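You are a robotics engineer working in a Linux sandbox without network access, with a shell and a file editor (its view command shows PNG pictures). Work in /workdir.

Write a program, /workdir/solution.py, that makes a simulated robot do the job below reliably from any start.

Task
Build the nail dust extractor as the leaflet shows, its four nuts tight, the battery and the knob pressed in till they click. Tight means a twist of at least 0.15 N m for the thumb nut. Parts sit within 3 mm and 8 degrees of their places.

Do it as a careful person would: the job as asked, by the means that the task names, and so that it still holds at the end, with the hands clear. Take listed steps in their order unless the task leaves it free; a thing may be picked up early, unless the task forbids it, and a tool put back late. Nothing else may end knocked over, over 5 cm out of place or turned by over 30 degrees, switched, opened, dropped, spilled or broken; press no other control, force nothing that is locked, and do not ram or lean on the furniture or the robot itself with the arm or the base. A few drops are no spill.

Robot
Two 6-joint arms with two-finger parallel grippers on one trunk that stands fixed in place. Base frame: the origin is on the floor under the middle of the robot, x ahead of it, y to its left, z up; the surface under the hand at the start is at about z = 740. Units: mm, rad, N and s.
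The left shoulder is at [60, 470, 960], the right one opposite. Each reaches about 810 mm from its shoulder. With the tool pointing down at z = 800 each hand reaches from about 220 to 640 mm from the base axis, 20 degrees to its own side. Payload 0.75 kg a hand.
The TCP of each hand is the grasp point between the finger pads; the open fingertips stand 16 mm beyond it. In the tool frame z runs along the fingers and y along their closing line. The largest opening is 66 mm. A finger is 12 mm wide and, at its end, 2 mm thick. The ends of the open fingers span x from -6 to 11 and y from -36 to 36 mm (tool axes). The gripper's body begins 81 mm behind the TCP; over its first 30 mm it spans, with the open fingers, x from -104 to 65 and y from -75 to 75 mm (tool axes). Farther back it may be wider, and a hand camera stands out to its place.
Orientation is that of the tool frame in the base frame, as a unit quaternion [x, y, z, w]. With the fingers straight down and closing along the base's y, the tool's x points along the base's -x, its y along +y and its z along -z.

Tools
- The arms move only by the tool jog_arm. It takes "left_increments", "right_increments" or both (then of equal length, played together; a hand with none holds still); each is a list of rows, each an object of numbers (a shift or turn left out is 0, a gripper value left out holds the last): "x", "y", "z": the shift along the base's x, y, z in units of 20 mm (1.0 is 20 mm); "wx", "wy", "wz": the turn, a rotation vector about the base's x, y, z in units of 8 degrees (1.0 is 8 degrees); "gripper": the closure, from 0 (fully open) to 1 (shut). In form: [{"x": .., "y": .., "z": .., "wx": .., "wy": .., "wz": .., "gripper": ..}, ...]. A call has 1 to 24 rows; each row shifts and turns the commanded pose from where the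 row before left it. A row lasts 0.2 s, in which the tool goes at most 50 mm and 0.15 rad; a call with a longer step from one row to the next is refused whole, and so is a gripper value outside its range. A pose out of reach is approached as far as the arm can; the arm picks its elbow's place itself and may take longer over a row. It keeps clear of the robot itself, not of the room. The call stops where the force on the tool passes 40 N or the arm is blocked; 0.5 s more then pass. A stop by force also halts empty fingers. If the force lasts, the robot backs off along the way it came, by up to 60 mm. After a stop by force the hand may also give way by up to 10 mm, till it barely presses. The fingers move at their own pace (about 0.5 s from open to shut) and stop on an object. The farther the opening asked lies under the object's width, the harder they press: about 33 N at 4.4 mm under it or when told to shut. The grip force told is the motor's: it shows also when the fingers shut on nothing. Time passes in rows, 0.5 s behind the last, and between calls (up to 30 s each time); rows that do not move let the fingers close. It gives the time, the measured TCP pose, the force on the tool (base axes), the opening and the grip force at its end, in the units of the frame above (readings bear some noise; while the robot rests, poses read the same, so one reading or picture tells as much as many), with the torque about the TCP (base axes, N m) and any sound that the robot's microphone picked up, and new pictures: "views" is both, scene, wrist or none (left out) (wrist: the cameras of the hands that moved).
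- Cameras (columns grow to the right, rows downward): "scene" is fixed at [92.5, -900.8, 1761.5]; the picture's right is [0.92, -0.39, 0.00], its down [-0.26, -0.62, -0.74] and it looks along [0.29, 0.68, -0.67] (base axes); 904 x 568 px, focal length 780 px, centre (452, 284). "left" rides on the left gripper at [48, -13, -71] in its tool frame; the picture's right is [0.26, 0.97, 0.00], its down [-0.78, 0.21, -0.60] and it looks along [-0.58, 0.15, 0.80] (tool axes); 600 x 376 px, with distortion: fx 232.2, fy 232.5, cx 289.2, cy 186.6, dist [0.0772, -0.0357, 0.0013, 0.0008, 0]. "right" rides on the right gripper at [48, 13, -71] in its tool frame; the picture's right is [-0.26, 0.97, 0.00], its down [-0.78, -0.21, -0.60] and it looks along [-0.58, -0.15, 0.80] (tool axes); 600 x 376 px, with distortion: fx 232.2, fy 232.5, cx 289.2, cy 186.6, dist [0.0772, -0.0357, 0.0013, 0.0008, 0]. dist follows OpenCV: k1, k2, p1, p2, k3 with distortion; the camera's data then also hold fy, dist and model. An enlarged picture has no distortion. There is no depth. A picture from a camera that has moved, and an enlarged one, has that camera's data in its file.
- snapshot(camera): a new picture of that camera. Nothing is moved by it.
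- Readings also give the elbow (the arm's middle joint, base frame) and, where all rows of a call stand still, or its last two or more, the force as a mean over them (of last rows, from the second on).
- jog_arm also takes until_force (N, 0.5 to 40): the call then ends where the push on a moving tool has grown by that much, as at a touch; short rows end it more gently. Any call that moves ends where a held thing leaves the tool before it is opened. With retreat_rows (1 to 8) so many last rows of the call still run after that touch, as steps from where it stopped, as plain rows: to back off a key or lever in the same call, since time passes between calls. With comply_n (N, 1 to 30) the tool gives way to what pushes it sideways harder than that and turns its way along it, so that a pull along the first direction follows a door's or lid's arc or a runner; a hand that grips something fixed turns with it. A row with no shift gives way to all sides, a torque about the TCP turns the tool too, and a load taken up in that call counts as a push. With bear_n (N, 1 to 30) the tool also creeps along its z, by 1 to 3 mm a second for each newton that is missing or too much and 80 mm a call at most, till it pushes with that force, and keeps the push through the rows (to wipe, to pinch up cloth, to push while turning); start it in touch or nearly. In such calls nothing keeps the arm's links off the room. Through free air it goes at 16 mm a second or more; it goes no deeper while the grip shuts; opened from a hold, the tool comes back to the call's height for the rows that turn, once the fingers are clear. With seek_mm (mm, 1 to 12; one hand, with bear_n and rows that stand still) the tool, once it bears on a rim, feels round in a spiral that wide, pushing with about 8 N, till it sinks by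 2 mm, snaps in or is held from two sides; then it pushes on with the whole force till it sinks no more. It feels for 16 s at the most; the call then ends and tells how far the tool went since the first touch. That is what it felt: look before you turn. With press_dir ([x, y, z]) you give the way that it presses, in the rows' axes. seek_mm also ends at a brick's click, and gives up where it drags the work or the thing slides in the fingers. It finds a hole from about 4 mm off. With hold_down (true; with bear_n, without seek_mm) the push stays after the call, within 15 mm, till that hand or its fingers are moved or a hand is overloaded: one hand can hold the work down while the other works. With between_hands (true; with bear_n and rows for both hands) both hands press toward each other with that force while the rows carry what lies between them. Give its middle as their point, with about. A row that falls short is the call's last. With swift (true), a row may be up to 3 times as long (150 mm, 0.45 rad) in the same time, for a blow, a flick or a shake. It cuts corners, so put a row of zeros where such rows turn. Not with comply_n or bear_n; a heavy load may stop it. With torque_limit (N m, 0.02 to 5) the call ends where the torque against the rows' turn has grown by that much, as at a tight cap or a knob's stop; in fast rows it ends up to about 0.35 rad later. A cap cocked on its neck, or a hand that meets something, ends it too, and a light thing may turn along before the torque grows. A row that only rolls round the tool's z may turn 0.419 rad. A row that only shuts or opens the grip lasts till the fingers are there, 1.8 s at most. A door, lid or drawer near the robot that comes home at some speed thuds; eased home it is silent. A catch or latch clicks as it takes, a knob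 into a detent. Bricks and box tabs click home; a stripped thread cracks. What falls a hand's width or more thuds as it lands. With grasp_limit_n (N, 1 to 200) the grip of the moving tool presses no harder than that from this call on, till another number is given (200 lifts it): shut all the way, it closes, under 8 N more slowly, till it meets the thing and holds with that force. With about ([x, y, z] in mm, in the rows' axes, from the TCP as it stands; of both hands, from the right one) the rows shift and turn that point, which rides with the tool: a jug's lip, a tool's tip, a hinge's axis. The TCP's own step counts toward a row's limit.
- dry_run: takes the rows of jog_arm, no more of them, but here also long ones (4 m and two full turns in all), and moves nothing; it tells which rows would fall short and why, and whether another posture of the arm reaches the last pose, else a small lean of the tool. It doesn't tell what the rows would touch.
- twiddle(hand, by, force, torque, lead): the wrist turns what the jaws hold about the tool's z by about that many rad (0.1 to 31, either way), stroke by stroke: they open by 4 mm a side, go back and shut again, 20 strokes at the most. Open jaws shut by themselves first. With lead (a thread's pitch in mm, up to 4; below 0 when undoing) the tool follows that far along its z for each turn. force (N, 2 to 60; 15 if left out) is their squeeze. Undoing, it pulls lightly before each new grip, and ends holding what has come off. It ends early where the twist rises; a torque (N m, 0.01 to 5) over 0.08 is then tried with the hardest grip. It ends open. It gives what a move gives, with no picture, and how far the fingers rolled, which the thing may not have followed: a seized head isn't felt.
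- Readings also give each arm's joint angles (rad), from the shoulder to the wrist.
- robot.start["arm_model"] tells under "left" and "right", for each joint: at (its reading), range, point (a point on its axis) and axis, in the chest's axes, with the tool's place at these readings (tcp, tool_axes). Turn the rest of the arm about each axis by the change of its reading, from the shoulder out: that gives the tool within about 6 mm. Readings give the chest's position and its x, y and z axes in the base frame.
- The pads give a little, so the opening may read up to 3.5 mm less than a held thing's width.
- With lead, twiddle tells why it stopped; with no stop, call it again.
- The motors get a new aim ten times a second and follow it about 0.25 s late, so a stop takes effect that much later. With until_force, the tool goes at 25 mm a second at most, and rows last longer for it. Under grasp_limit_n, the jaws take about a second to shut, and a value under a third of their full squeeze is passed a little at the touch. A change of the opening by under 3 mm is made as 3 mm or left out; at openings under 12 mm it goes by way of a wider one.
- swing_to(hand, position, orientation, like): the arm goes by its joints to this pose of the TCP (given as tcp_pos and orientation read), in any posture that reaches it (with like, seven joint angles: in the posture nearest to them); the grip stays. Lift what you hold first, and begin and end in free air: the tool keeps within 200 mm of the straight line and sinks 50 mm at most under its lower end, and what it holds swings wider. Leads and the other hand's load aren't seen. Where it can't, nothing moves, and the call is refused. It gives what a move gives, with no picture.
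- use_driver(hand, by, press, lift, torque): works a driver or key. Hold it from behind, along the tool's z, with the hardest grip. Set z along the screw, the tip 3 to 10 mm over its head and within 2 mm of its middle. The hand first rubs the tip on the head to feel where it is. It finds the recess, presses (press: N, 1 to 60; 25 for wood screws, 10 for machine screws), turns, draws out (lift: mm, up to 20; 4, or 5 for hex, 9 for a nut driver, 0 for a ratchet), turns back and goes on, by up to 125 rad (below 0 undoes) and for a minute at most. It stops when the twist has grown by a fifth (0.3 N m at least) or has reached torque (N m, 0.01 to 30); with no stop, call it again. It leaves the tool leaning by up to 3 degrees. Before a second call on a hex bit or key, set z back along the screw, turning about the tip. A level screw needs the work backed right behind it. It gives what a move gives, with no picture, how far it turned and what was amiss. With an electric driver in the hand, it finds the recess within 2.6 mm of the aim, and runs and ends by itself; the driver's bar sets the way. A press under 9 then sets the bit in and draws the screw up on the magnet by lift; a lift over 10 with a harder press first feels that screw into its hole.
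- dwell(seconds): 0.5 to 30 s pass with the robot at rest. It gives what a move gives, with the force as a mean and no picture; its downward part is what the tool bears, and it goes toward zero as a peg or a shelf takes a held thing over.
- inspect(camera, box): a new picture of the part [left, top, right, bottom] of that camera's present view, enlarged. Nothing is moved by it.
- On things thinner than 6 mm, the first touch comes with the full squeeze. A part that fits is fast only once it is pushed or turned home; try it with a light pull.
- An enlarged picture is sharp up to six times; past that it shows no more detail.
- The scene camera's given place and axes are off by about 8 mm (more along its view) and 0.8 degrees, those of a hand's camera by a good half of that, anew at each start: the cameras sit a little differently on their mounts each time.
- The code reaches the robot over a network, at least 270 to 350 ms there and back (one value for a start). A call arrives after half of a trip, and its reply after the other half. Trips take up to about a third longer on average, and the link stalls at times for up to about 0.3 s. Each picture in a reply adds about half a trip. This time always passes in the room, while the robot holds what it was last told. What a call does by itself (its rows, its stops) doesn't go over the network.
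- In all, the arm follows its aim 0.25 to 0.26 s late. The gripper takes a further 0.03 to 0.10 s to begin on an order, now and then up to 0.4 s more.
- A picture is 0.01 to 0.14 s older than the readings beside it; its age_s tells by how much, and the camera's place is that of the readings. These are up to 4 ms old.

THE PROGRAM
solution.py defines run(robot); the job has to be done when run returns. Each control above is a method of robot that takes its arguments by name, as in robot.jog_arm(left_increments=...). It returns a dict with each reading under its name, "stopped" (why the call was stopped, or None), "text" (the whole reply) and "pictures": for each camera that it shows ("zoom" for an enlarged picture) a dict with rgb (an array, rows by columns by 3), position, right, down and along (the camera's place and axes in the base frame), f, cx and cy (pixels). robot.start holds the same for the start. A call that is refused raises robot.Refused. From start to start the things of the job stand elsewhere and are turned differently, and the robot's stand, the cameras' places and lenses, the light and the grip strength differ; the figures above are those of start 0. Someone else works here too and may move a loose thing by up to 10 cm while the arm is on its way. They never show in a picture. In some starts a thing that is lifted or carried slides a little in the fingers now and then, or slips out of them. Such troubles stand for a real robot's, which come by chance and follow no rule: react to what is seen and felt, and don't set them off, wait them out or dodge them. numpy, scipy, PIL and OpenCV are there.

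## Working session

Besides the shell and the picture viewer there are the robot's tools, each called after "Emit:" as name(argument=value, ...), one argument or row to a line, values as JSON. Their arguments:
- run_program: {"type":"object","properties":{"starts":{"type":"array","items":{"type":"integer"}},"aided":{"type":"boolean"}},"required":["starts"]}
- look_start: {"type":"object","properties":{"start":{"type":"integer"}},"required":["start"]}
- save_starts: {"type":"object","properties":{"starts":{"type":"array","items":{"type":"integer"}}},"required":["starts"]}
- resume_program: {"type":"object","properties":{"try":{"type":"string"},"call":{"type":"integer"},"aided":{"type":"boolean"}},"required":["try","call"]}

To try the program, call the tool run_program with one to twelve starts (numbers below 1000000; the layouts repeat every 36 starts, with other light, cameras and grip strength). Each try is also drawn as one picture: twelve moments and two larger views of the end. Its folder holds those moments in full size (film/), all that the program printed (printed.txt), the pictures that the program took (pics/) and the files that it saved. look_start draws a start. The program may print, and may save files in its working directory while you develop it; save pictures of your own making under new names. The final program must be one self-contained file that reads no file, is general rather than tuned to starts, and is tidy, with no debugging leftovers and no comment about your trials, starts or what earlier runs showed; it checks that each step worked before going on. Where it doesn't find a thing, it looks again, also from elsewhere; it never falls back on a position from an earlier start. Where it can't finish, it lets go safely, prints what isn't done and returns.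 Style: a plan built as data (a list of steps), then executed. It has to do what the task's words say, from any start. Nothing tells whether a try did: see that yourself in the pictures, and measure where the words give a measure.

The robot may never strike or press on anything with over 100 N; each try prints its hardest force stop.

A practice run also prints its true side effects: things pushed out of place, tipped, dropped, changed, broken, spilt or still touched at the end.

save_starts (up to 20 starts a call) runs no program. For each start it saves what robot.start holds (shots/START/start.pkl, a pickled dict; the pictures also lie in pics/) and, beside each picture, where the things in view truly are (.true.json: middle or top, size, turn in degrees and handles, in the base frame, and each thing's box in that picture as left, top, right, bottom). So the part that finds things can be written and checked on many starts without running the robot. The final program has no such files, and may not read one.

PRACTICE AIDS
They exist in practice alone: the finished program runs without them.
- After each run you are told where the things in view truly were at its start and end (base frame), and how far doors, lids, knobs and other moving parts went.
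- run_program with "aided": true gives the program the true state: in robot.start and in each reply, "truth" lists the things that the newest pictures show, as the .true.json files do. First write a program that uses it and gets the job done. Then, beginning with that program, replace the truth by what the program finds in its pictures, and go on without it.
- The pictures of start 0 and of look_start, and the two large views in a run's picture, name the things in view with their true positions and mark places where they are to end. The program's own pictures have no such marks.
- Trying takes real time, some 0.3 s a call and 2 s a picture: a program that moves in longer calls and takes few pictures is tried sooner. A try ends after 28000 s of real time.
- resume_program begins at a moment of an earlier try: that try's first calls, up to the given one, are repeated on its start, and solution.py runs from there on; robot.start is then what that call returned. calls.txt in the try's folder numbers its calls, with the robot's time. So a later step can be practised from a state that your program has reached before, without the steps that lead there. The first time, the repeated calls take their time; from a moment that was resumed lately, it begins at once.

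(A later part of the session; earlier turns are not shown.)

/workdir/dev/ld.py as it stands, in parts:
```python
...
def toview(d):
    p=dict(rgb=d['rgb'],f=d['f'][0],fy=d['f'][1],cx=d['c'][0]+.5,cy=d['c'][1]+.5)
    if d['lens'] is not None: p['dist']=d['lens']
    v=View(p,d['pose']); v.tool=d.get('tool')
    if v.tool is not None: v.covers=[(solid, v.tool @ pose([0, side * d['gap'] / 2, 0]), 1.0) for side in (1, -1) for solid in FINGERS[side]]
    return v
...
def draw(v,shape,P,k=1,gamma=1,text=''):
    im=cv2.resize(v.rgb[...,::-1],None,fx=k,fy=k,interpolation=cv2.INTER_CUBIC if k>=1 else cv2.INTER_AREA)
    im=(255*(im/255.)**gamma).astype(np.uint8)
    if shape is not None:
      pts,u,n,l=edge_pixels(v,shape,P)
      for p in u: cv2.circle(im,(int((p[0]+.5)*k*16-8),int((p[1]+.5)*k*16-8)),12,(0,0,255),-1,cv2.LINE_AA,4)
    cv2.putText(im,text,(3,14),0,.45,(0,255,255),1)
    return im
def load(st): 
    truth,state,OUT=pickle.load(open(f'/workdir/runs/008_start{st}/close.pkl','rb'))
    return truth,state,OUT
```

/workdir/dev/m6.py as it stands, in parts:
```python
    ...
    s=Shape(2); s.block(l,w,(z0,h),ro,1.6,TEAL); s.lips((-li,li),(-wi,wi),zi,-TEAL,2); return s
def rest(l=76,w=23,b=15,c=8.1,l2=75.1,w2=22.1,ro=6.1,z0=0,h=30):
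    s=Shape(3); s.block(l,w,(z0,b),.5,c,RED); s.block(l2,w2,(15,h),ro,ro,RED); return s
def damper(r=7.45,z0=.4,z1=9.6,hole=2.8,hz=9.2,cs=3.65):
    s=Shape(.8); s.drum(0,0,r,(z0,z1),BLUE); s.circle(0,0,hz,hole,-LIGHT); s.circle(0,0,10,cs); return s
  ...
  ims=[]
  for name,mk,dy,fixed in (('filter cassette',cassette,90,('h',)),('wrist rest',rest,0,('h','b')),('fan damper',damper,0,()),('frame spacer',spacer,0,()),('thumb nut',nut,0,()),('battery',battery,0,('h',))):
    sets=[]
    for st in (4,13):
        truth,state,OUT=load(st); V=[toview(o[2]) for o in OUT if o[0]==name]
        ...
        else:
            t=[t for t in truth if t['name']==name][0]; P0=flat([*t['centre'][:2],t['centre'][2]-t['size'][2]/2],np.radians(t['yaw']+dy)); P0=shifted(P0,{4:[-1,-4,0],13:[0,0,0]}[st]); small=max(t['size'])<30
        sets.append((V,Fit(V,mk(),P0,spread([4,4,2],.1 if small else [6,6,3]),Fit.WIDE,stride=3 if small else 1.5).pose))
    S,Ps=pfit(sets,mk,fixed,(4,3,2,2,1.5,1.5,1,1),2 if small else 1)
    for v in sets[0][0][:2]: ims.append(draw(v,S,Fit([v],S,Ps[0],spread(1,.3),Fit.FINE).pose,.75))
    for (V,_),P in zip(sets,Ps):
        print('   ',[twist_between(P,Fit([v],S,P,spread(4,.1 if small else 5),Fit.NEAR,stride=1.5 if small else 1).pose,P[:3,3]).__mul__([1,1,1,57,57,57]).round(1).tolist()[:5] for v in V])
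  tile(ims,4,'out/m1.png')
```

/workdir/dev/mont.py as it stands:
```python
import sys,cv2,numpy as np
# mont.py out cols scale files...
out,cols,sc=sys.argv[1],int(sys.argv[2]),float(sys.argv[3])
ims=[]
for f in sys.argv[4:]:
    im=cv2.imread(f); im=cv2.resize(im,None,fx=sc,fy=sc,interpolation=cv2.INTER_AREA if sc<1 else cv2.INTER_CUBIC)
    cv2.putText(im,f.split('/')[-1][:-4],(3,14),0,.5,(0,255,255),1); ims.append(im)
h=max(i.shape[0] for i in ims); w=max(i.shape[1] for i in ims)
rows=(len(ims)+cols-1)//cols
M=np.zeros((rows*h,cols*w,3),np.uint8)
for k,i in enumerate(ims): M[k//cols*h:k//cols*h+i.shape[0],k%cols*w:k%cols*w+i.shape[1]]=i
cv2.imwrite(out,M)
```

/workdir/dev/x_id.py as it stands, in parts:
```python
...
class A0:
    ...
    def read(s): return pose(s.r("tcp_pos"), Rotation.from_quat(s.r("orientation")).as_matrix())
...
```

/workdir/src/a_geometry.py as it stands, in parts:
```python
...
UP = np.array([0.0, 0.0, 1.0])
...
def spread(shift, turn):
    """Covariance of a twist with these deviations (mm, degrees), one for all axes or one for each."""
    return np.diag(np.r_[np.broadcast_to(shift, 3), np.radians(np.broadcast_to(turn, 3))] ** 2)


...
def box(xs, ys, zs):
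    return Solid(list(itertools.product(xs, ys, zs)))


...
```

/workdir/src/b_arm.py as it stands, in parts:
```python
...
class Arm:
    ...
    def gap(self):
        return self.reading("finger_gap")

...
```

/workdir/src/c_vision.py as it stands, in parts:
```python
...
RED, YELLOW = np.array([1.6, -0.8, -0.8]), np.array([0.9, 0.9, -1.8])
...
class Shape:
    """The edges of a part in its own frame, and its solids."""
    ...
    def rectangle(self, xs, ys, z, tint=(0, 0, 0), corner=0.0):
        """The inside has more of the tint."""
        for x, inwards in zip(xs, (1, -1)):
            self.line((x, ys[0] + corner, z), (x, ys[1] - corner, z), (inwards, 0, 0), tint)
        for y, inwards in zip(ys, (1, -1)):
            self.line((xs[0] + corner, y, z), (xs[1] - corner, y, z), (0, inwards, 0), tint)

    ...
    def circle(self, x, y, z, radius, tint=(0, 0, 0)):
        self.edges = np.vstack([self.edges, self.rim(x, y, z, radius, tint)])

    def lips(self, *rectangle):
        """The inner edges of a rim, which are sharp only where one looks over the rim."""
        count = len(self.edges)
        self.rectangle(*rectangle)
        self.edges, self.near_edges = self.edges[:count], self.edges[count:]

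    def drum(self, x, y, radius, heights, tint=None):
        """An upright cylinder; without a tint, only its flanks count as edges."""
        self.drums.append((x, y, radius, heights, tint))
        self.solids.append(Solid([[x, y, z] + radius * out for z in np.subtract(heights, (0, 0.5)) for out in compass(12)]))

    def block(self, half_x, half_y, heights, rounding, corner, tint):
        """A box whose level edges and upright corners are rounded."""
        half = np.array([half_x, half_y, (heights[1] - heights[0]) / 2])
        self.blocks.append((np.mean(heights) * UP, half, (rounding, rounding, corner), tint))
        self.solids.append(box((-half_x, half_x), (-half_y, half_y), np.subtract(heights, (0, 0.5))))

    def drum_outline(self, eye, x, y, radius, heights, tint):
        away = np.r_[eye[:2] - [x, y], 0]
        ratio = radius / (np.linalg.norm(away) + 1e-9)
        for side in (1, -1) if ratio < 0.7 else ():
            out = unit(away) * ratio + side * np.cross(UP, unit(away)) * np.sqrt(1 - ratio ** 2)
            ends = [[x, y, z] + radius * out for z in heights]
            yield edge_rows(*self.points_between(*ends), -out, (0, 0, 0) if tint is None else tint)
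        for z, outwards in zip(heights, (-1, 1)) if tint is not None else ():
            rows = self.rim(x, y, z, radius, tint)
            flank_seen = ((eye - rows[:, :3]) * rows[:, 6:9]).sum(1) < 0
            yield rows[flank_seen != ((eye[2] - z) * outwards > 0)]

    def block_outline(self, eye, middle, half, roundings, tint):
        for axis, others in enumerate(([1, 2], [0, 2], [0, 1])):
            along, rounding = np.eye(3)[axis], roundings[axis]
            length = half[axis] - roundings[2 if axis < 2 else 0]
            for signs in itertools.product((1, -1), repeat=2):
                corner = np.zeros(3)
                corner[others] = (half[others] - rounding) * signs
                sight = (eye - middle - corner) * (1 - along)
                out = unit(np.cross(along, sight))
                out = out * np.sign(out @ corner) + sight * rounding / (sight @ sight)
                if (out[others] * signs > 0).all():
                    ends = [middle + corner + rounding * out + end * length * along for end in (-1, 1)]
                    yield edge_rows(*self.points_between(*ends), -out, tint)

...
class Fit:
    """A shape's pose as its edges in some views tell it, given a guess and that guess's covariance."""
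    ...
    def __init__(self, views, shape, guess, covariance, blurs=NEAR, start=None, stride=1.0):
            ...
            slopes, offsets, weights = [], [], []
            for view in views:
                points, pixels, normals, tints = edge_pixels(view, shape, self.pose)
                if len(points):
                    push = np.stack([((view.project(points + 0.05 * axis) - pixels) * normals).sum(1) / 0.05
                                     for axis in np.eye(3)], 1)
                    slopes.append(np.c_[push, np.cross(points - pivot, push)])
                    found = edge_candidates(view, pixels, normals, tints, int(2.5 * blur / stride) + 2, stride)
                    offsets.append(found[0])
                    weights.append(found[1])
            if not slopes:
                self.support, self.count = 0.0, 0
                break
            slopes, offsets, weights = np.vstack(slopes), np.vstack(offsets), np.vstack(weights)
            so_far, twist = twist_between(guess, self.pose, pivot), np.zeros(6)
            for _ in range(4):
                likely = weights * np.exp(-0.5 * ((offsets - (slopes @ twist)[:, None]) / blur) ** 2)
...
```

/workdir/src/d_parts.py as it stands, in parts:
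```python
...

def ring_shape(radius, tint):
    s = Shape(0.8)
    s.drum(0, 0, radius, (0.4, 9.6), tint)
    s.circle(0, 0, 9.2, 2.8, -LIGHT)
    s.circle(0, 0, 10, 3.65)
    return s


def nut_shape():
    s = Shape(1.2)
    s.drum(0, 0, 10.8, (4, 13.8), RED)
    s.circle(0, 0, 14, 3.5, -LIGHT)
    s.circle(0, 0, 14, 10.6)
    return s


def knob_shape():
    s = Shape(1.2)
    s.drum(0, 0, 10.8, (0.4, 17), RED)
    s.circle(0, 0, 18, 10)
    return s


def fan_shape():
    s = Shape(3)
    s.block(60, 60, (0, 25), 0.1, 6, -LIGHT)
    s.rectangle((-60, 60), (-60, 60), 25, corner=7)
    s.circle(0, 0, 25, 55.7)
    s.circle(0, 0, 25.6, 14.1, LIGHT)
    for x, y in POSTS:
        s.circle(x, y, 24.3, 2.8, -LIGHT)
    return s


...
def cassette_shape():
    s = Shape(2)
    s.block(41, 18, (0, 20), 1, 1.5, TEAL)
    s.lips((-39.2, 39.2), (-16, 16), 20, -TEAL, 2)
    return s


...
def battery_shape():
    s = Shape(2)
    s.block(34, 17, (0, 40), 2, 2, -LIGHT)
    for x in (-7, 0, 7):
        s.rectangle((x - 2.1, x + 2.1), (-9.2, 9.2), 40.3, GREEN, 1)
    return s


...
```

View /workdir/out/m1.png

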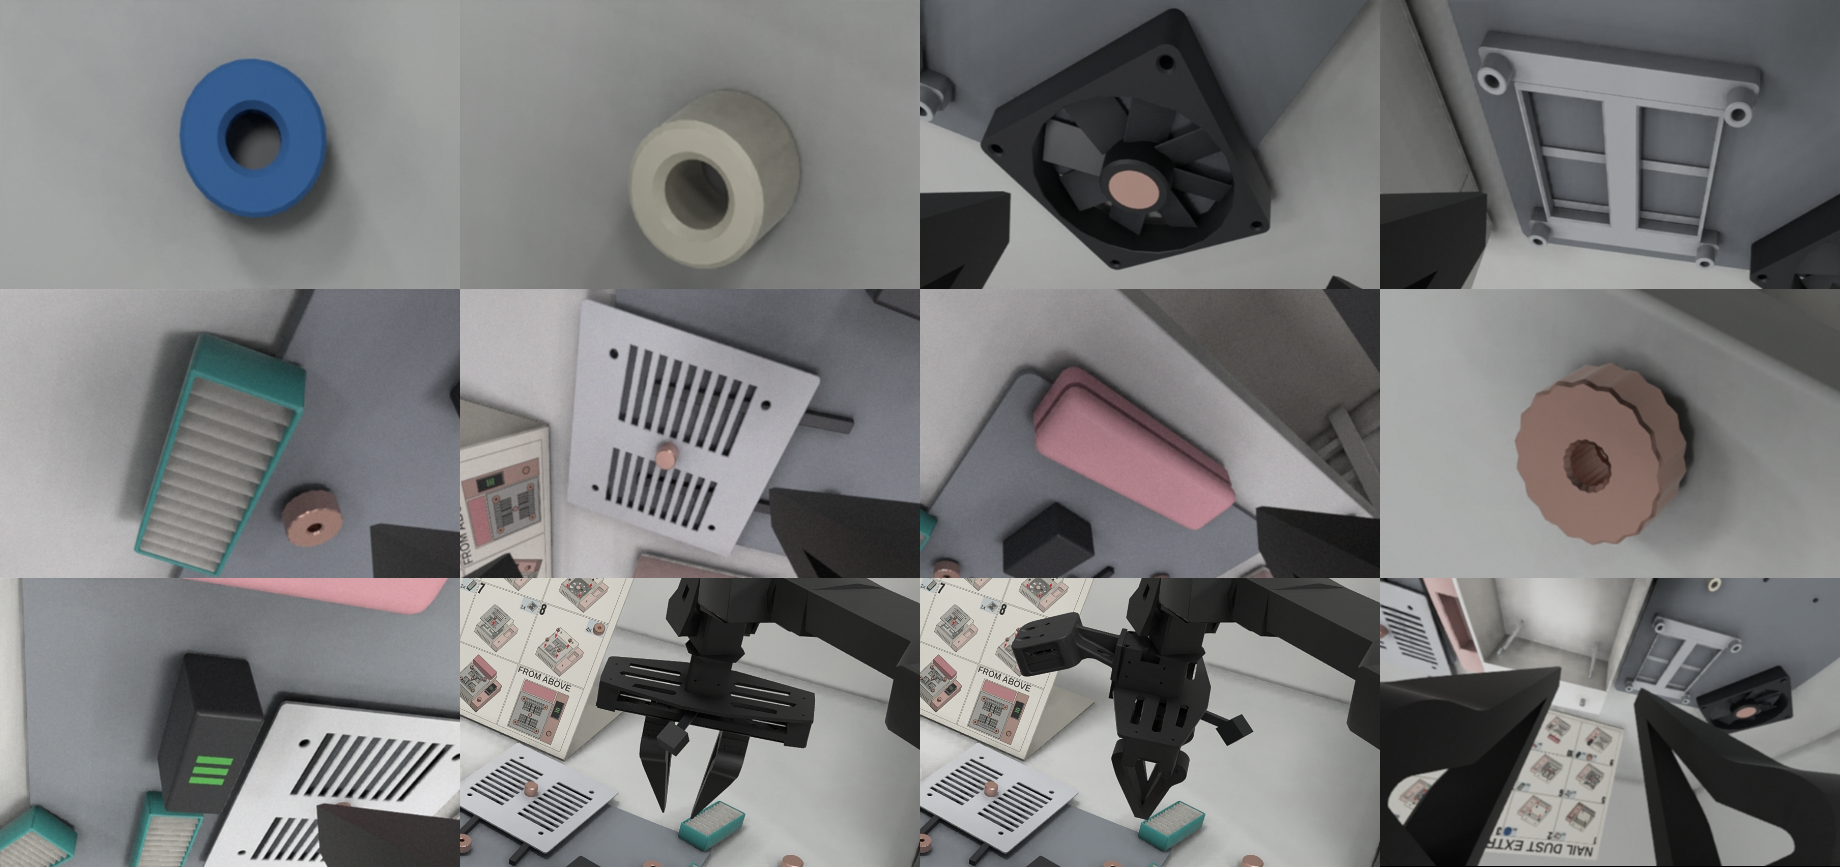

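View /workdir/out/leaflet.png

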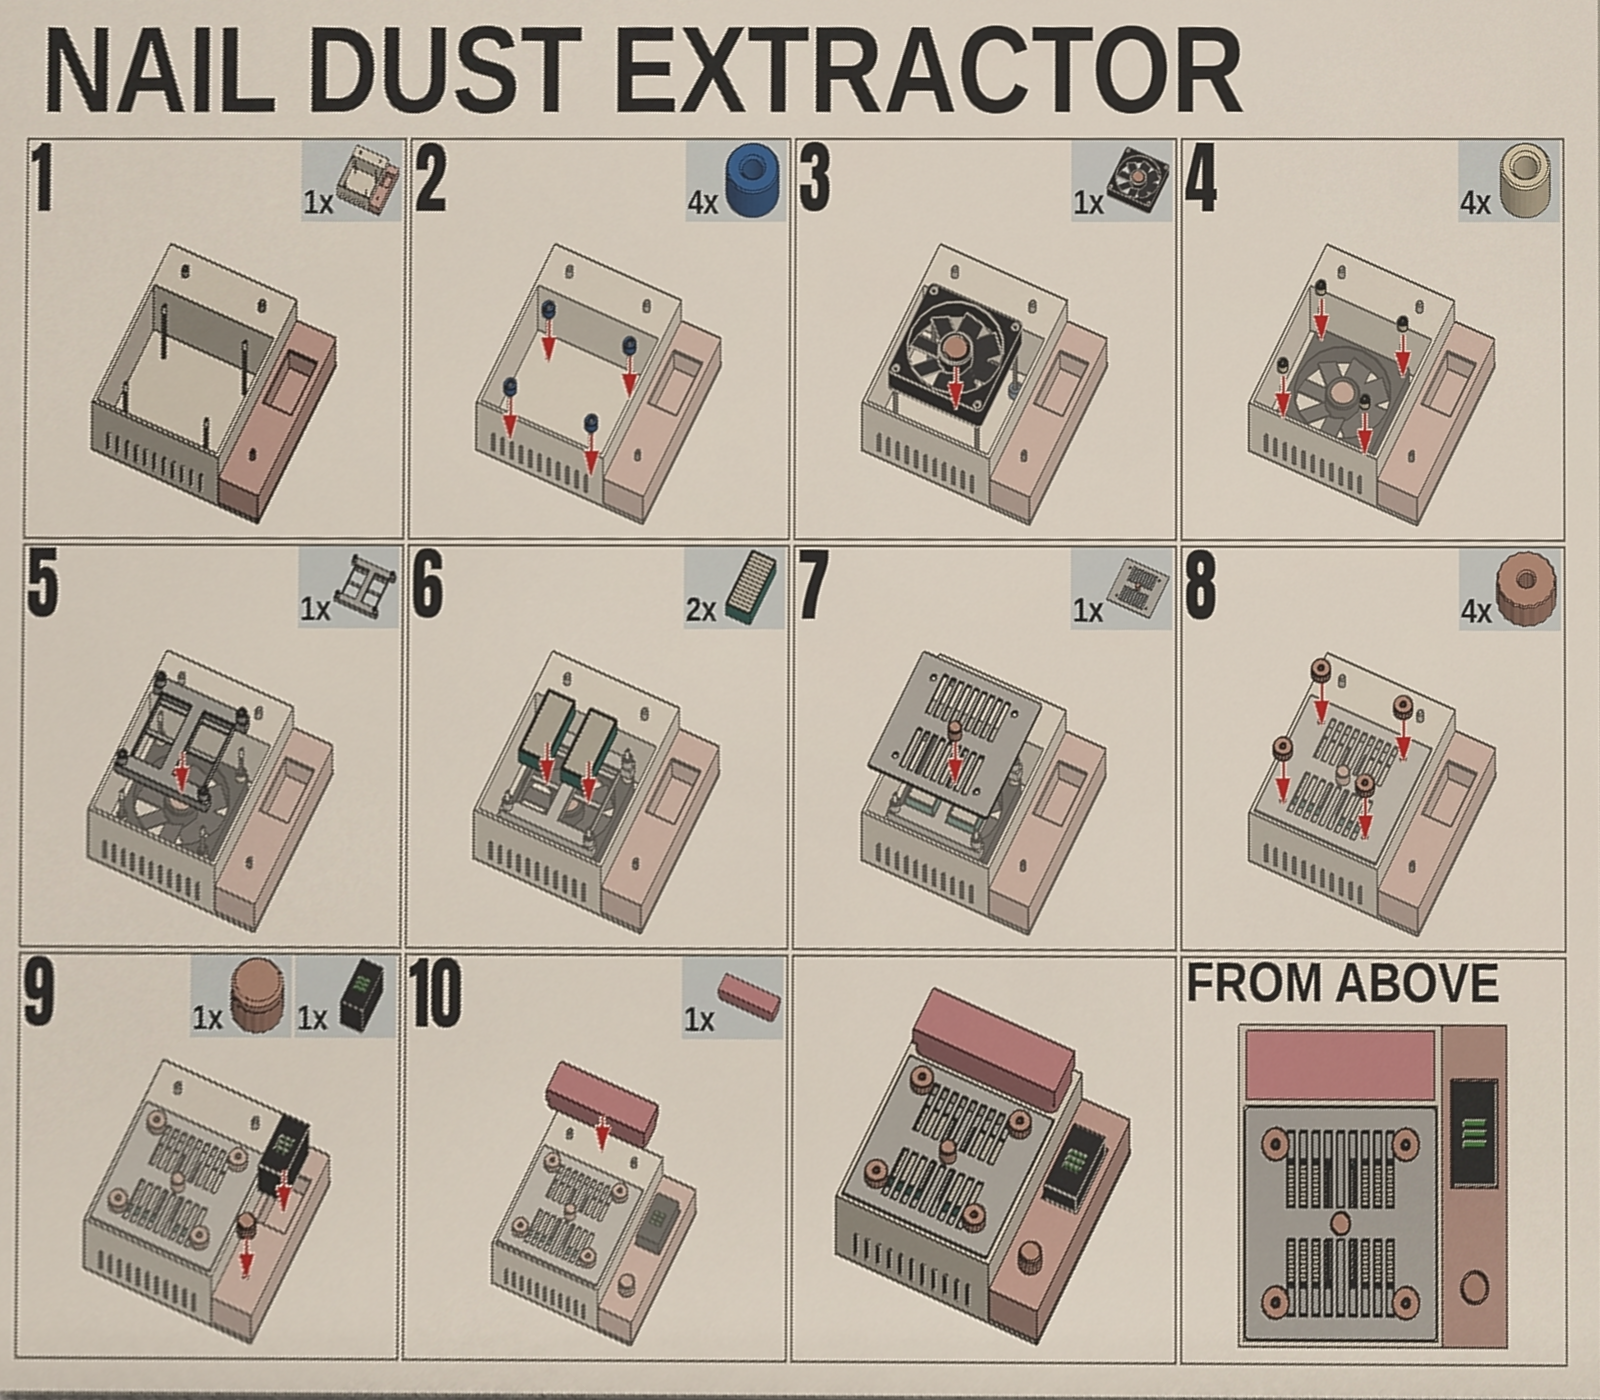

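```bash
cd /workdir && python dev/mont.py out/m1.png 3 0.8 out/close/s13_43_finger.png out/close/s13_47_finger.png out/close/s13_49_finger.png out/close/s13_51_finger.png out/close/s13_55_finger.png out/close/s13_57_finger.png; cat runs/008_start13/printed.txt | head -40
```

```text
left 342 0.69 1336 [ 2.8 -3.8 -3.1  0.1 -0.7 -0.3] [6.8 5.1 3.5 0.7 1.5 0.7]
left 342 0.65 1309 [ 0.8 -0.5  0.8 -0.2  0.1  0.2] [1.7 1.9 1.4 0.3 0.3 0.3]
left 342 0.65 1488 [ 2.8 -0.8  0.6  0.4 -0.4 -0.2] [2.8 2.3 1.9 0.4 0.4 0.4]
left 342 0.63 1398 [ 1.9  0.8  1.2 -0.1 -0.2 -0. ] [1.7 1.8 1.4 0.3 0.3 0.3]
left 342 0.65 990 [ 0.4  0.4 -0.2  0.4 -0.4  0.3] [1.6 1.9 1.1 0.3 0.3 0.3]
left 342 0.59 1156 [-0.3  0.4 -0.2  0.3 -0.   0.1] [1.6 1.5 1.1 0.3 0.3 0.3]
left 342 0.67 1093 [ 0.9 -0.2  0.3  0.1 -0.1 -0. ] [1.5 1.5 1.2 0.3 0.3 0.3]
left 342 0.66 1151 [ 0.6  0.2  0.1 -0.  -0.1  0. ] [1.5 1.4 1.2 0.3 0.3 0.3]
left 342 0.67 1209 [-0.1  0.  -0.2  0.1 -0.3  0.2] [1.5 1.5 1.1 0.3 0.3 0.3]
right 55 0.61 1584 [ 5.2  5.8 -2.9 -0.7  3.3 -2.3] [32.7 25.8 34.3  3.3  3.9  3.6]
right 55 0.56 1548 [-0.7  0.9 -0.5 -0.2  0.3  0.3] [3.5 2.7 2.9 0.3 0.3 0.3]
right 55 0.6 1416 [ 1.7  0.8  0.2 -0.1 -0.4 -0.4] [3.4 2.2 2.2 0.4 0.3 0.5]
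right 55 0.64 1629 [ 1.1 -0.1  0.2  0.1 -0.3 -0.3] [2.  1.6 1.6 0.3 0.3 0.3]
right 55 0.61 1421 [ 0.7 -0.3  0.8  0.1 -0.4 -0.1] [1.9 1.7 1.6 0.3 0.3 0.3]
right 55 0.64 1578 [ 1.5  0.2  0.3  0.1 -0.6 -0.1] [1.6 1.6 1.5 0.3 0.3 0.3]
right 55 0.66 1589 [ 0.7  0.3  0.2  0.  -0.5 -0.1] [1.6 1.8 1.4 0.3 0.3 0.3]
right 55 0.62 1731 [ 1.   0.5 -0.   0.1 -0.3 -0.1] [2.  1.9 1.3 0.3 0.3 0.3]
right 55 0.67 1669 [ 0.  -0.6 -0.3 -0.1 -0.3 -0.1] [1.7 1.6 1.6 0.3 0.3 0.3]
misfit [2.4 3.3 3.  6.1 3.1 6.1 3.3 1.1 1.4 3.6 3.4 8.7 8.  1.3 2.7 5.9 3.8 1.9 4.9]
state [[-22.3  -6.    5.7  47.9   2.7 -18.2   1.9   2.    7.5  -2.7   3.    2.3]
 [ -0.9  -1.8  -3.1  11.4  -8.8 -82.2   0.8   0.1  -1.   10.5  -0.9  -1.8]] [435.5 226.6 739.8   0.3]
sd [[1.4 1.6 1.7 0.7 1.2 5.2 0.4 0.3 0.3 1.  3.1 4. ]
 [0.6 2.2 2.7 0.8 1.2 5.3 0.4 0.5 0.6 1.  3.1 4.1]]
t 65.9 114.1 10.686445527
settle [ 1.1 -0.5  5.9 -0.2 -0.5  0.2] False [ 2.4 -0.1  3.2 -0.3 -0.4  0.1] 10.3 
settle [ 2.4 -0.6  2.9 -0.1 -0.3  0.1] False [-0.4 -0.6 -0.9  0.1 -0.1 -0.1] 10.5 
settle [-1.1  0.8 -4.6  0.3  0.3  0.2] False [ 1.3 -0.5  1.6  0.  -0.3 -0. ] 10.3 
settle [-0.1  0.1 -0.7  0.3 -0.  -0.1] True [-0.1  0.1 -0.7  0.3 -0.  -0.1] 1.4 [[ -8.4 -52.5 -18.4   4.5  -0.7  -4.8]
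 [ -3.   -3.9   5.9   7.5   2.5  -0.2]]
  down [ 1.9 -1.9  0.1 -0.1 -0.3 -0.1] [ 4.4 -4.1  0.8]
  down [ 0.2 -0.7 -0.8  0.2  0.  -0. ] [ 6.2 -5.   2.2]
  down [ 0.1 -0.7 -0.1 -0.  -0.1 -0. ] [ 0.4 -0.5  0.6]
  down [ 0.4 -0.8  0.4 -0.2 -0.4 -0. ] [-2.8  2.2 -0.1]
  down [ 0.6 -1.2  0.3 -0.1 -0.2  0. ] [ 0.4 -1.1 -0.4]
  down [ 1.6 -1.9  0.9 -0.2 -0.2 -0. ] [ 7.2 -6.3  1. ]
settle [ 0.6  0.3 -0.5  0.1 -0.2 -0.2] True [-0.  -0.3 -0.5 -0.1  0.  -0.4] 7.5 
settle [-0.1  0.1 -0.7 -0.   0.3  0. ] True [-0.1  0.1 -0.7 -0.   0.3  0. ] 1.5 
settle [ 0.5  0.5 -5.9  0.4  1.   0. ] True [ 0.1 -0.4  0.1 -0.1 -0.1  0.2] 4.4 
settle [-1.7  0.8 -4.4  0.3  0.6  0.1] True [ 0.1 -0.1 -0.1 -0.1 -0.1 -0.2] 4.4 [[-10.9 -31.2 -16.    3.8  -0.9 -10.9]
 [ -5.    3.9  -0.3   6.8   2.4  -6.9]]
```

View /workdir/out/m1.png

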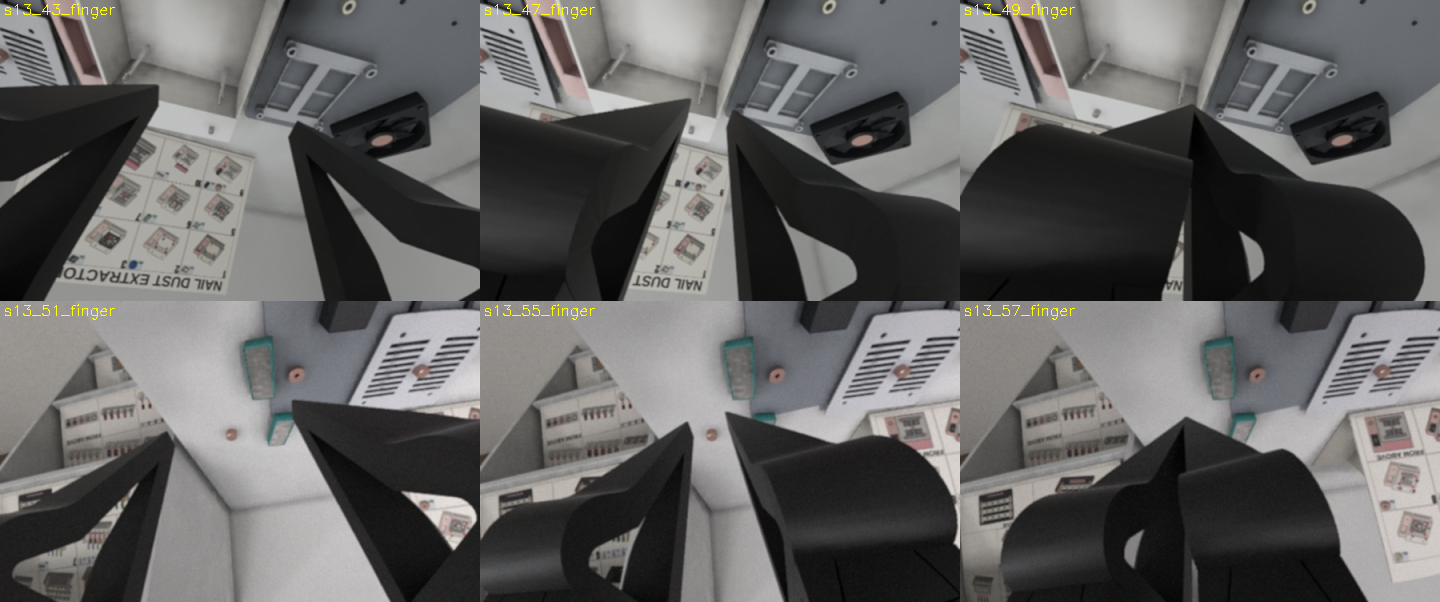

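```bash
cd /workdir && cat > dev/col.py <<'E'
exec(open('/workdir/dev/ld.py').read())
for st in (4,9,13):
    truth,state,OUT=load(st)
    print(st,[o[2]['rgb'].shape for o in OUT[:2]], OUT[-1][2]['rgb'].shape)
    for name,off in (('fan damper',(5.5,0,10)),('frame spacer',(4.8,0,10)),('thumb nut',(7,0,14)),('wrist rest',(5,0,30)),('extractor fan',(5,0,25)),('extractor grille',(2,0,15))):
        t=[t for t in truth if t['name']==name][0]
        for o in [o for o in OUT if o[0]==name][:2]:
            v=toview(o[2]); tone=cv2.GaussianBlur(v.tone,(0,0),2); bg=np.median(tone.reshape(-1,3),0)
            d=tone-bg
            T={'fan damper':BLUE,'frame spacer':YELLOW}.get(name,RED); m=d@T; th=np.percentile(m,99.7 if 'extractor' in name else 98)
            c=d[m>th].mean(0)
            print('  ',name,np.exp(bg)-12,c,'B %.2f T %.2f R %.2f Y %.2f L %.2f'%(c@BLUE,c@TEAL,c@RED,c@YELLOW,c@LIGHT))
E
python dev/col.py; python - <<'E'
import pickle
s=pickle.load(open('/workdir/shots/13/start.pkl','rb')); print(s.keys()); print({k:(v if k!='rgb' else v.shape) for k,v in s['pictures']['left'].items()})
E
```

```text
4 [(377, 600, 3), (377, 600, 3)] (377, 600, 3)
   fan damper [139.87 146.52 144.99] [-1.02 -0.56 -0.16] B 0.61 T 0.60 R -1.06 Y -1.14 L -0.58
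   fan damper [175.38 183.73 181.26] [-1.51 -1.07 -0.61] B 0.63 T 0.61 R -1.08 Y -1.22 L -1.06
   frame spacer [167.5  174.56 171.08] [-0.35 -0.38 -0.46] B -0.07 T -0.06 R 0.11 Y 0.16 L -0.40
   frame spacer [159.21 165.54 161.45] [-0.31 -0.34 -0.42] B -0.07 T -0.06 R 0.11 Y 0.16 L -0.36
   thumb nut [94.26 95.81 98.04] [ 0.24 -0.03 -0.13] B -0.26 T -0.29 R 0.51 Y 0.42 L 0.02
   thumb nut [132.39 135.28 138.61] [-0.37 -0.65 -0.75] B -0.27 T -0.30 R 0.53 Y 0.43 L -0.59
   wrist rest [162.81 146.83 149.77] [ 0.14 -0.04 -0.02] B -0.12 T -0.16 R 0.28 Y 0.13 L 0.03
   wrist rest [153.22 140.12 143.61] [-0.24 -0.45 -0.44] B -0.14 T -0.18 R 0.32 Y 0.16 L -0.38
   extractor fan [126.24 133.83 134.3 ] [0.38 0.19 0.12] B -0.18 T -0.20 R 0.36 Y 0.29 L 0.23
   extractor fan [110.   117.66 120.77] [0.45 0.23 0.13] B -0.22 T -0.24 R 0.43 Y 0.37 L 0.27
   extractor grille [138.4  130.14 132.07] [-0.16 -0.34 -0.42] B -0.18 T -0.20 R 0.36 Y 0.30 L -0.31
   extractor grille [169.09 166.88 165.44] [-0.12 -0.32 -0.41] B -0.21 T -0.23 R 0.40 Y 0.35 L -0.28
9 [(377, 600, 3), (377, 600, 3)] (377, 600, 3)
   fan damper [157.39 153.76 152.63] [-0.94 -0.48 -0.09] B 0.60 T 0.59 R -1.05 Y -1.12 L -0.50
   fan damper [185.08 180.6  178.41] [-1.42 -0.97 -0.53] B 0.63 T 0.61 R -1.08 Y -1.20 L -0.97
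   frame spacer [179.96 174.72 169.91] [-0.36 -0.39 -0.46] B -0.07 T -0.06 R 0.11 Y 0.16 L -0.40
   frame spacer [195.94 190.2  184.88] [-0.29 -0.33 -0.4 ] B -0.07 T -0.06 R 0.11 Y 0.16 L -0.34
   thumb nut [168.35 163.82 158.11] [-0.49 -0.82 -0.92] B -0.30 T -0.34 R 0.61 Y 0.48 L -0.75
   thumb nut [151.33 140.14 135.29] [-0.39 -0.61 -0.69] B -0.21 T -0.23 R 0.42 Y 0.34 L -0.56
   wrist rest [169.25 151.3  153.2 ] [ 0.07 -0.12 -0.1 ] B -0.12 T -0.17 R 0.30 Y 0.14 L -0.05
   wrist rest [167.58 155.06 153.27] [-0.31 -0.54 -0.51] B -0.14 T -0.20 R 0.35 Y 0.16 L -0.46
   extractor fan [128.36 127.12 128.72] [0.34 0.13 0.05] B -0.20 T -0.22 R 0.40 Y 0.34 L 0.17
   extractor fan [125.37 124.91 128.38] [0.4  0.18 0.08] B -0.22 T -0.24 R 0.43 Y 0.38 L 0.22
   extractor grille [124.99 123.44 123.59] [-0.17 -0.44 -0.54] B -0.26 T -0.29 R 0.51 Y 0.42 L -0.39
   extractor grille [136.97 137.35 138.34] [ 0.24  0.04 -0.05] B -0.21 T -0.23 R 0.40 Y 0.35 L 0.08
13 [(377, 600, 3), (377, 600, 3)] (377, 600, 3)
   fan damper [150.56 152.84 152.29] [-1.07 -0.61 -0.2 ] B 0.60 T 0.59 R -1.06 Y -1.14 L -0.63
   fan damper [131.23 133.37 132.18] [-1.02 -0.55 -0.15] B 0.61 T 0.60 R -1.07 Y -1.14 L -0.57
   frame spacer [143.77 144.72 143.39] [-0.36 -0.39 -0.47] B -0.07 T -0.06 R 0.11 Y 0.17 L -0.41
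   frame spacer [136.35 137.46 134.95] [-0.37 -0.39 -0.47] B -0.07 T -0.06 R 0.11 Y 0.16 L -0.41
   thumb nut [122.05 122.78 121.48] [ 0.04 -0.18 -0.24] B -0.20 T -0.23 R 0.40 Y 0.30 L -0.13
   thumb nut [138.17 135.4  134.1 ] [-0.51 -0.75 -0.83] B -0.23 T -0.25 R 0.45 Y 0.37 L -0.70
   wrist rest [ 98.64  97.42 101.44] [0.3  0.02 0.05] B -0.18 T -0.24 R 0.43 Y 0.20 L 0.13
   wrist rest [107.22 106.8  112.95] [ 0.12 -0.18 -0.16] B -0.19 T -0.26 R 0.46 Y 0.23 L -0.07
   extractor fan [93.43 96.35 99.17] [0.54 0.34 0.27] B -0.19 T -0.21 R 0.37 Y 0.32 L 0.38
   extractor fan [83.3  86.28 89.61] [0.6  0.38 0.28] B -0.22 T -0.24 R 0.43 Y 0.37 L 0.42
   extractor grille [136.05 131.08 138.21] [-0.33 -0.57 -0.66] B -0.23 T -0.26 R 0.45 Y 0.37 L -0.52
   extractor grille [127.98 125.4  130.68] [ 0.16 -0.14 -0.15] B -0.22 T -0.27 R 0.49 Y 0.28 L -0.04
dict_keys(['stopped', 'text', 'time', 'left_tcp_pos', 'left_orientation', 'left_ft_force', 'left_ft_torque', 'left_finger_gap', 'left_grasp_force', 'left_joint angles', 'left_elbow', 'right_tcp_pos', 'right_orientation', 'right_ft_force', 'right_ft_torque', 'right_finger_gap', 'right_grasp_force', 'right_joint angles', 'right_elbow', 'chest position', 'chest axes', 'pictures', 'arm_model'])
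{'position': array([ 315.3,  195.2, 1122.6]), 'right': array([-0.2555,  0.9667,  0.0099]), 'down': array([0.7814, 0.2004, 0.591 ]), 'along': array([ 0.5694,  0.1588, -0.8066]), 'f': 232.2, 'cx': 289.2, 'cy': 186.6, 'fy': 232.5, 'dist': array([ 0.0772, -0.0357,  0.0013,  0.0008,  0.    ]), 'model': 'radial', 'age_s': 0.017, 'rgb': (376, 600, 3)}
```

```bash
cd /workdir
python - <<'E'
s=open('/workdir/src/d_parts.py').read()
a=s.index('def ring_shape'); b=s.index('def fan_shape')
s=s[:a]+'''def ring_shape(radius, tint):
    s = Shape(0.8)
    s.drum(0, 0, radius, (0.35, 9.45), tint)
    s.circle(0, 0, 9.2, 2.82, -LIGHT)
    return s


def nut_shape():
    s = Shape(1.2)
    s.drum(0, 0, 11.0, (4.2, 13.5), RED)
    s.circle(0, 0, 14, 3.5, -LIGHT)
    s.circle(0, 0, 14, 10.6)
    return s


def knob_shape():
    s = Shape(1.2)
    s.drum(0, 0, 10.8, (0.4, 17), RED)
    s.circle(0, 0, 18, 10)
    return s


'''+s[b:]
s=s.replace('''    s.block(41, 18, (0, 20), 1, 1.5, TEAL)
    s.lips((-39.2, 39.2), (-16, 16), 20, -TEAL, 2)''','''    s.block(40.65, 17.7, (0, 20), 0.5, 1.5, TEAL)
    s.lips((-39.2, 39.2), (-16.2, 16.2), 19.55, -TEAL, 2)''')
s=s.replace('''    s.block(34, 17, (0, 40), 2, 2, -LIGHT)
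    for x in (-7, 0, 7):
        s.rectangle((x - 2.1, x + 2.1), (-9.2, 9.2), 40.3, GREEN, 1)''','''    s.block(33.9, 16.8, (0, 40), 2.5, 2.5, -LIGHT)
    for x in (-7, 0, 7):
        s.rectangle((x - 2.5, x + 2.5), (-9.5, 9.5), 40.5, GREEN, 1)''')
open('/workdir/src/d_parts.py','w').write(s)
E
python dev/mont.py out/m1.png 4 0.75 out/close/s13_27* out/close/s13_28* out/close/s13_29* out/close/s13_30* out/close/s4_25* out/close/s4_26* out/close/s4_27* out/close/s9_26* out/close/s9_27* out/close/s9_28* out/close/s9_31* out/close/s4_31*
```

```text
(no output)
```

View /workdir/out/m1.png

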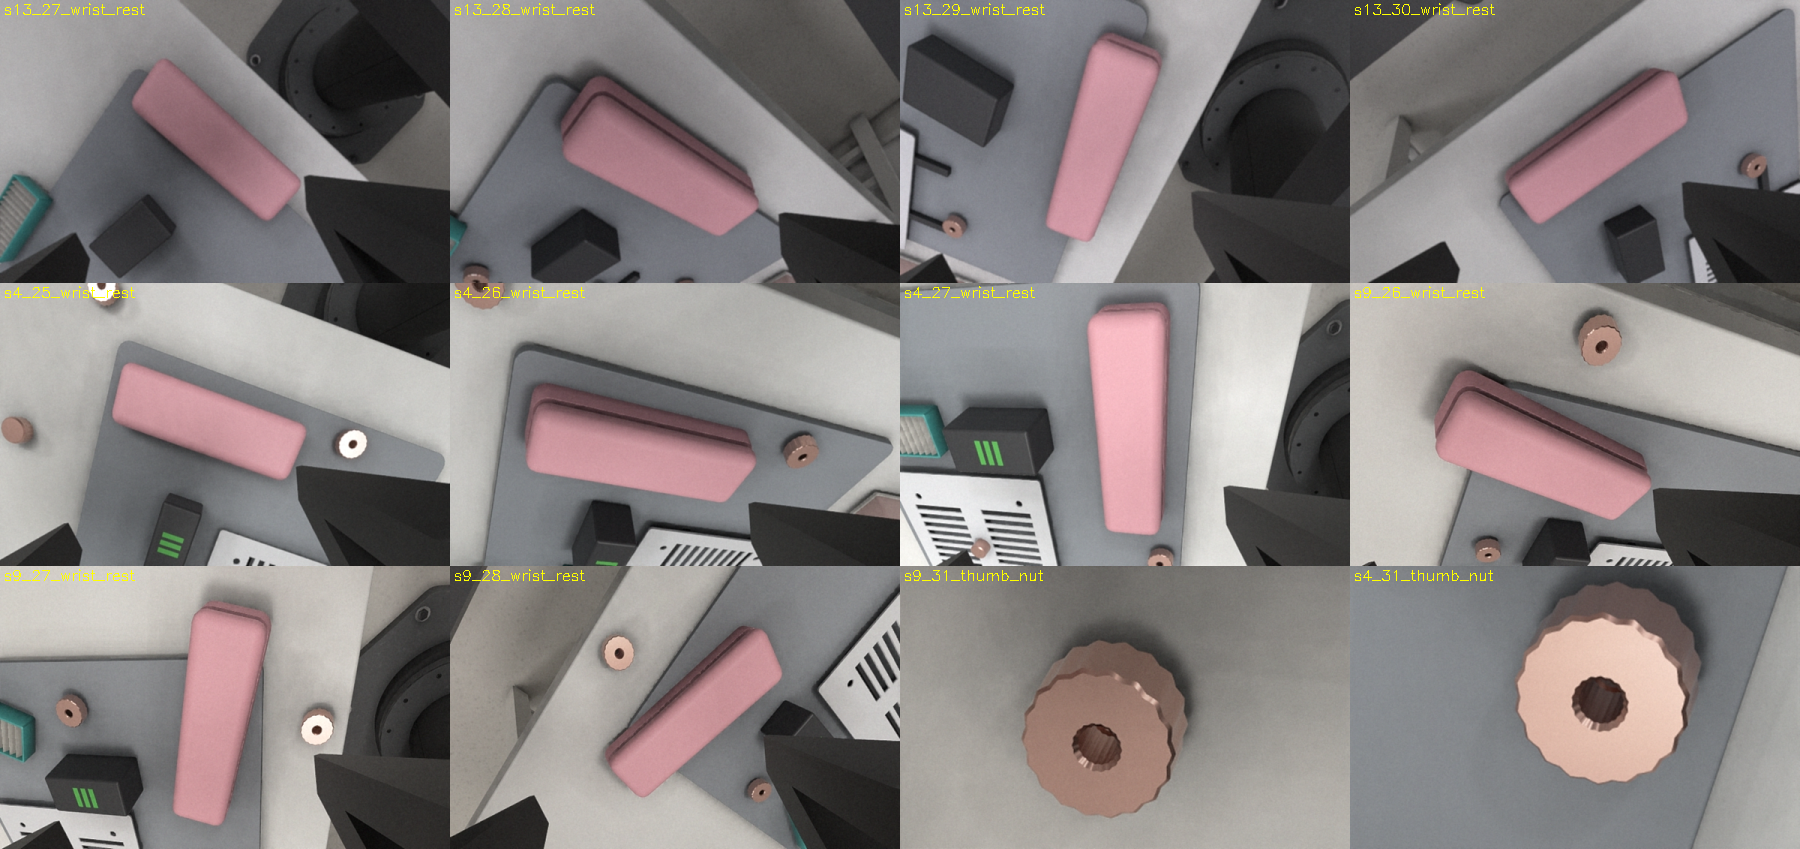

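```bash
cd /workdir && python - <<'E'
s=open('src/c_vision.py').read()
a=s.index('    def block(self'); b=s.index('    def drum_outline')
s=s[:a]+'''    def block(self, half_x, half_y, heights, rounding, corner, tint, levels=(-1, 1)):
        """A box whose level edges and upright corners are rounded; levels tells if its foot and its top count."""
        half = np.array([half_x, half_y, (heights[1] - heights[0]) / 2])
        self.blocks.append((np.mean(heights) * UP, half, (rounding, rounding, corner), tint, levels))
        self.solids.append(box((-half_x, half_x), (-half_y, half_y), np.subtract(heights, (0, 0.5))))

'''+s[b:]
s=s.replace('def block_outline(self, eye, middle, half, roundings, tint):','def block_outline(self, eye, middle, half, roundings, tint, levels):')
s=s.replace('for signs in itertools.product((1, -1), repeat=2):\n                corner','for signs in itertools.product((1, -1), levels if axis < 2 else (1, -1)):\n                corner')
open('src/c_vision.py','w').write(s)
s=open('dev/m6.py').read()
a=s.index('def rest('); b=s.index('def damper(')
s=s[:a]+'''def rest(l=76,w=23,b=12,c=6.1,l2=75.1,w2=22.1,ro=6.1,z0=0,h=30):
    s=Shape(3); s.block(l,w,(z0,b),.5,c,RED,(-1,)); s.block(l2,w2,(12,h),ro,ro,RED,(1,)); return s
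'''+s[b:]
s=s.replace("(('filter cassette',cassette,90,('h',)),('wrist rest',rest,0,('h','b')),('fan damper',damper,0,()),('frame spacer',spacer,0,()),('thumb nut',nut,0,()),('battery',battery,0,('h',)))","(('wrist rest',rest,0,('h','b','z0')),)")
s=s.replace("for st in (4,13):","for st in (4,9,13):").replace("{4:[-1,-4,0],13:[0,0,0]}","{4:[-1,-4,0],9:[0,0,0],13:[0,0,0]}").replace("for v in sets[0][0][:2]: ims.append(draw(v,S,Fit([v],S,Ps[0],spread(1,.3),Fit.FINE).pose,.75))","for (V,_),P in zip(sets,Ps):\n      for v in V[:4]: ims.append(draw(v,S,P,.75))")
s=s.replace("        sets.append(","        print(t['yaw'],t['tilt'],t['centre'],t['size'])\n        sets.append(")
open('dev/m7.py','w').write(s)
E
python dev/m7.py
```

```text
-90.0 0 [344.0, -291.0, 763.0] [152.0, 46.0, 30.0]
-103.0 0 [338.0, -286.0, 763.0] [152.0, 46.0, 30.0]
90.0 0 [308.0, -137.0, 763.0] [152.0, 46.0, 30.0]
rest q 0.87 [('0.6', np.float64(746.5)), ('0.7', np.float64(746.4)), ('0.7', np.float64(748.2))] l=76.78(0.16) w=23.36(0.15) c=10.51(0.52) l2=76.33(0.14) w2=23.17(0.07) ro=8.06(0.47) shifts 0.56
    [[-0.2, -0.2, 0.1, -0.9, 0.2], [-0.5, -0.1, -0.3, -0.1, 1.3], [-0.1, 0.2, -0.1, 0.2, -0.5], [0.4, -0.2, 0.3, -0.4, 0.4], [0.0, 0.3, 0.0, 0.5, 0.4]]
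    [[-0.1, -0.1, -0.4, 0.1, -0.2], [-1.2, -0.3, 0.0, -0.2, 0.8], [0.4, 0.2, 0.1, 0.4, -0.2], [-0.2, -0.1, 0.7, 0.4, 1.0], [0.2, 0.1, 0.1, 0.1, 0.4]]
    [[0.3, -0.1, -0.2, -1.8, -0.7], [-0.5, -0.6, 0.8, -0.4, 0.3], [-0.1, 0.2, -1.2, 0.3, -0.0], [-0.2, -0.2, 0.5, 0.1, 1.8], [-0.1, 0.4, -0.4, 0.0, -0.1]]
```

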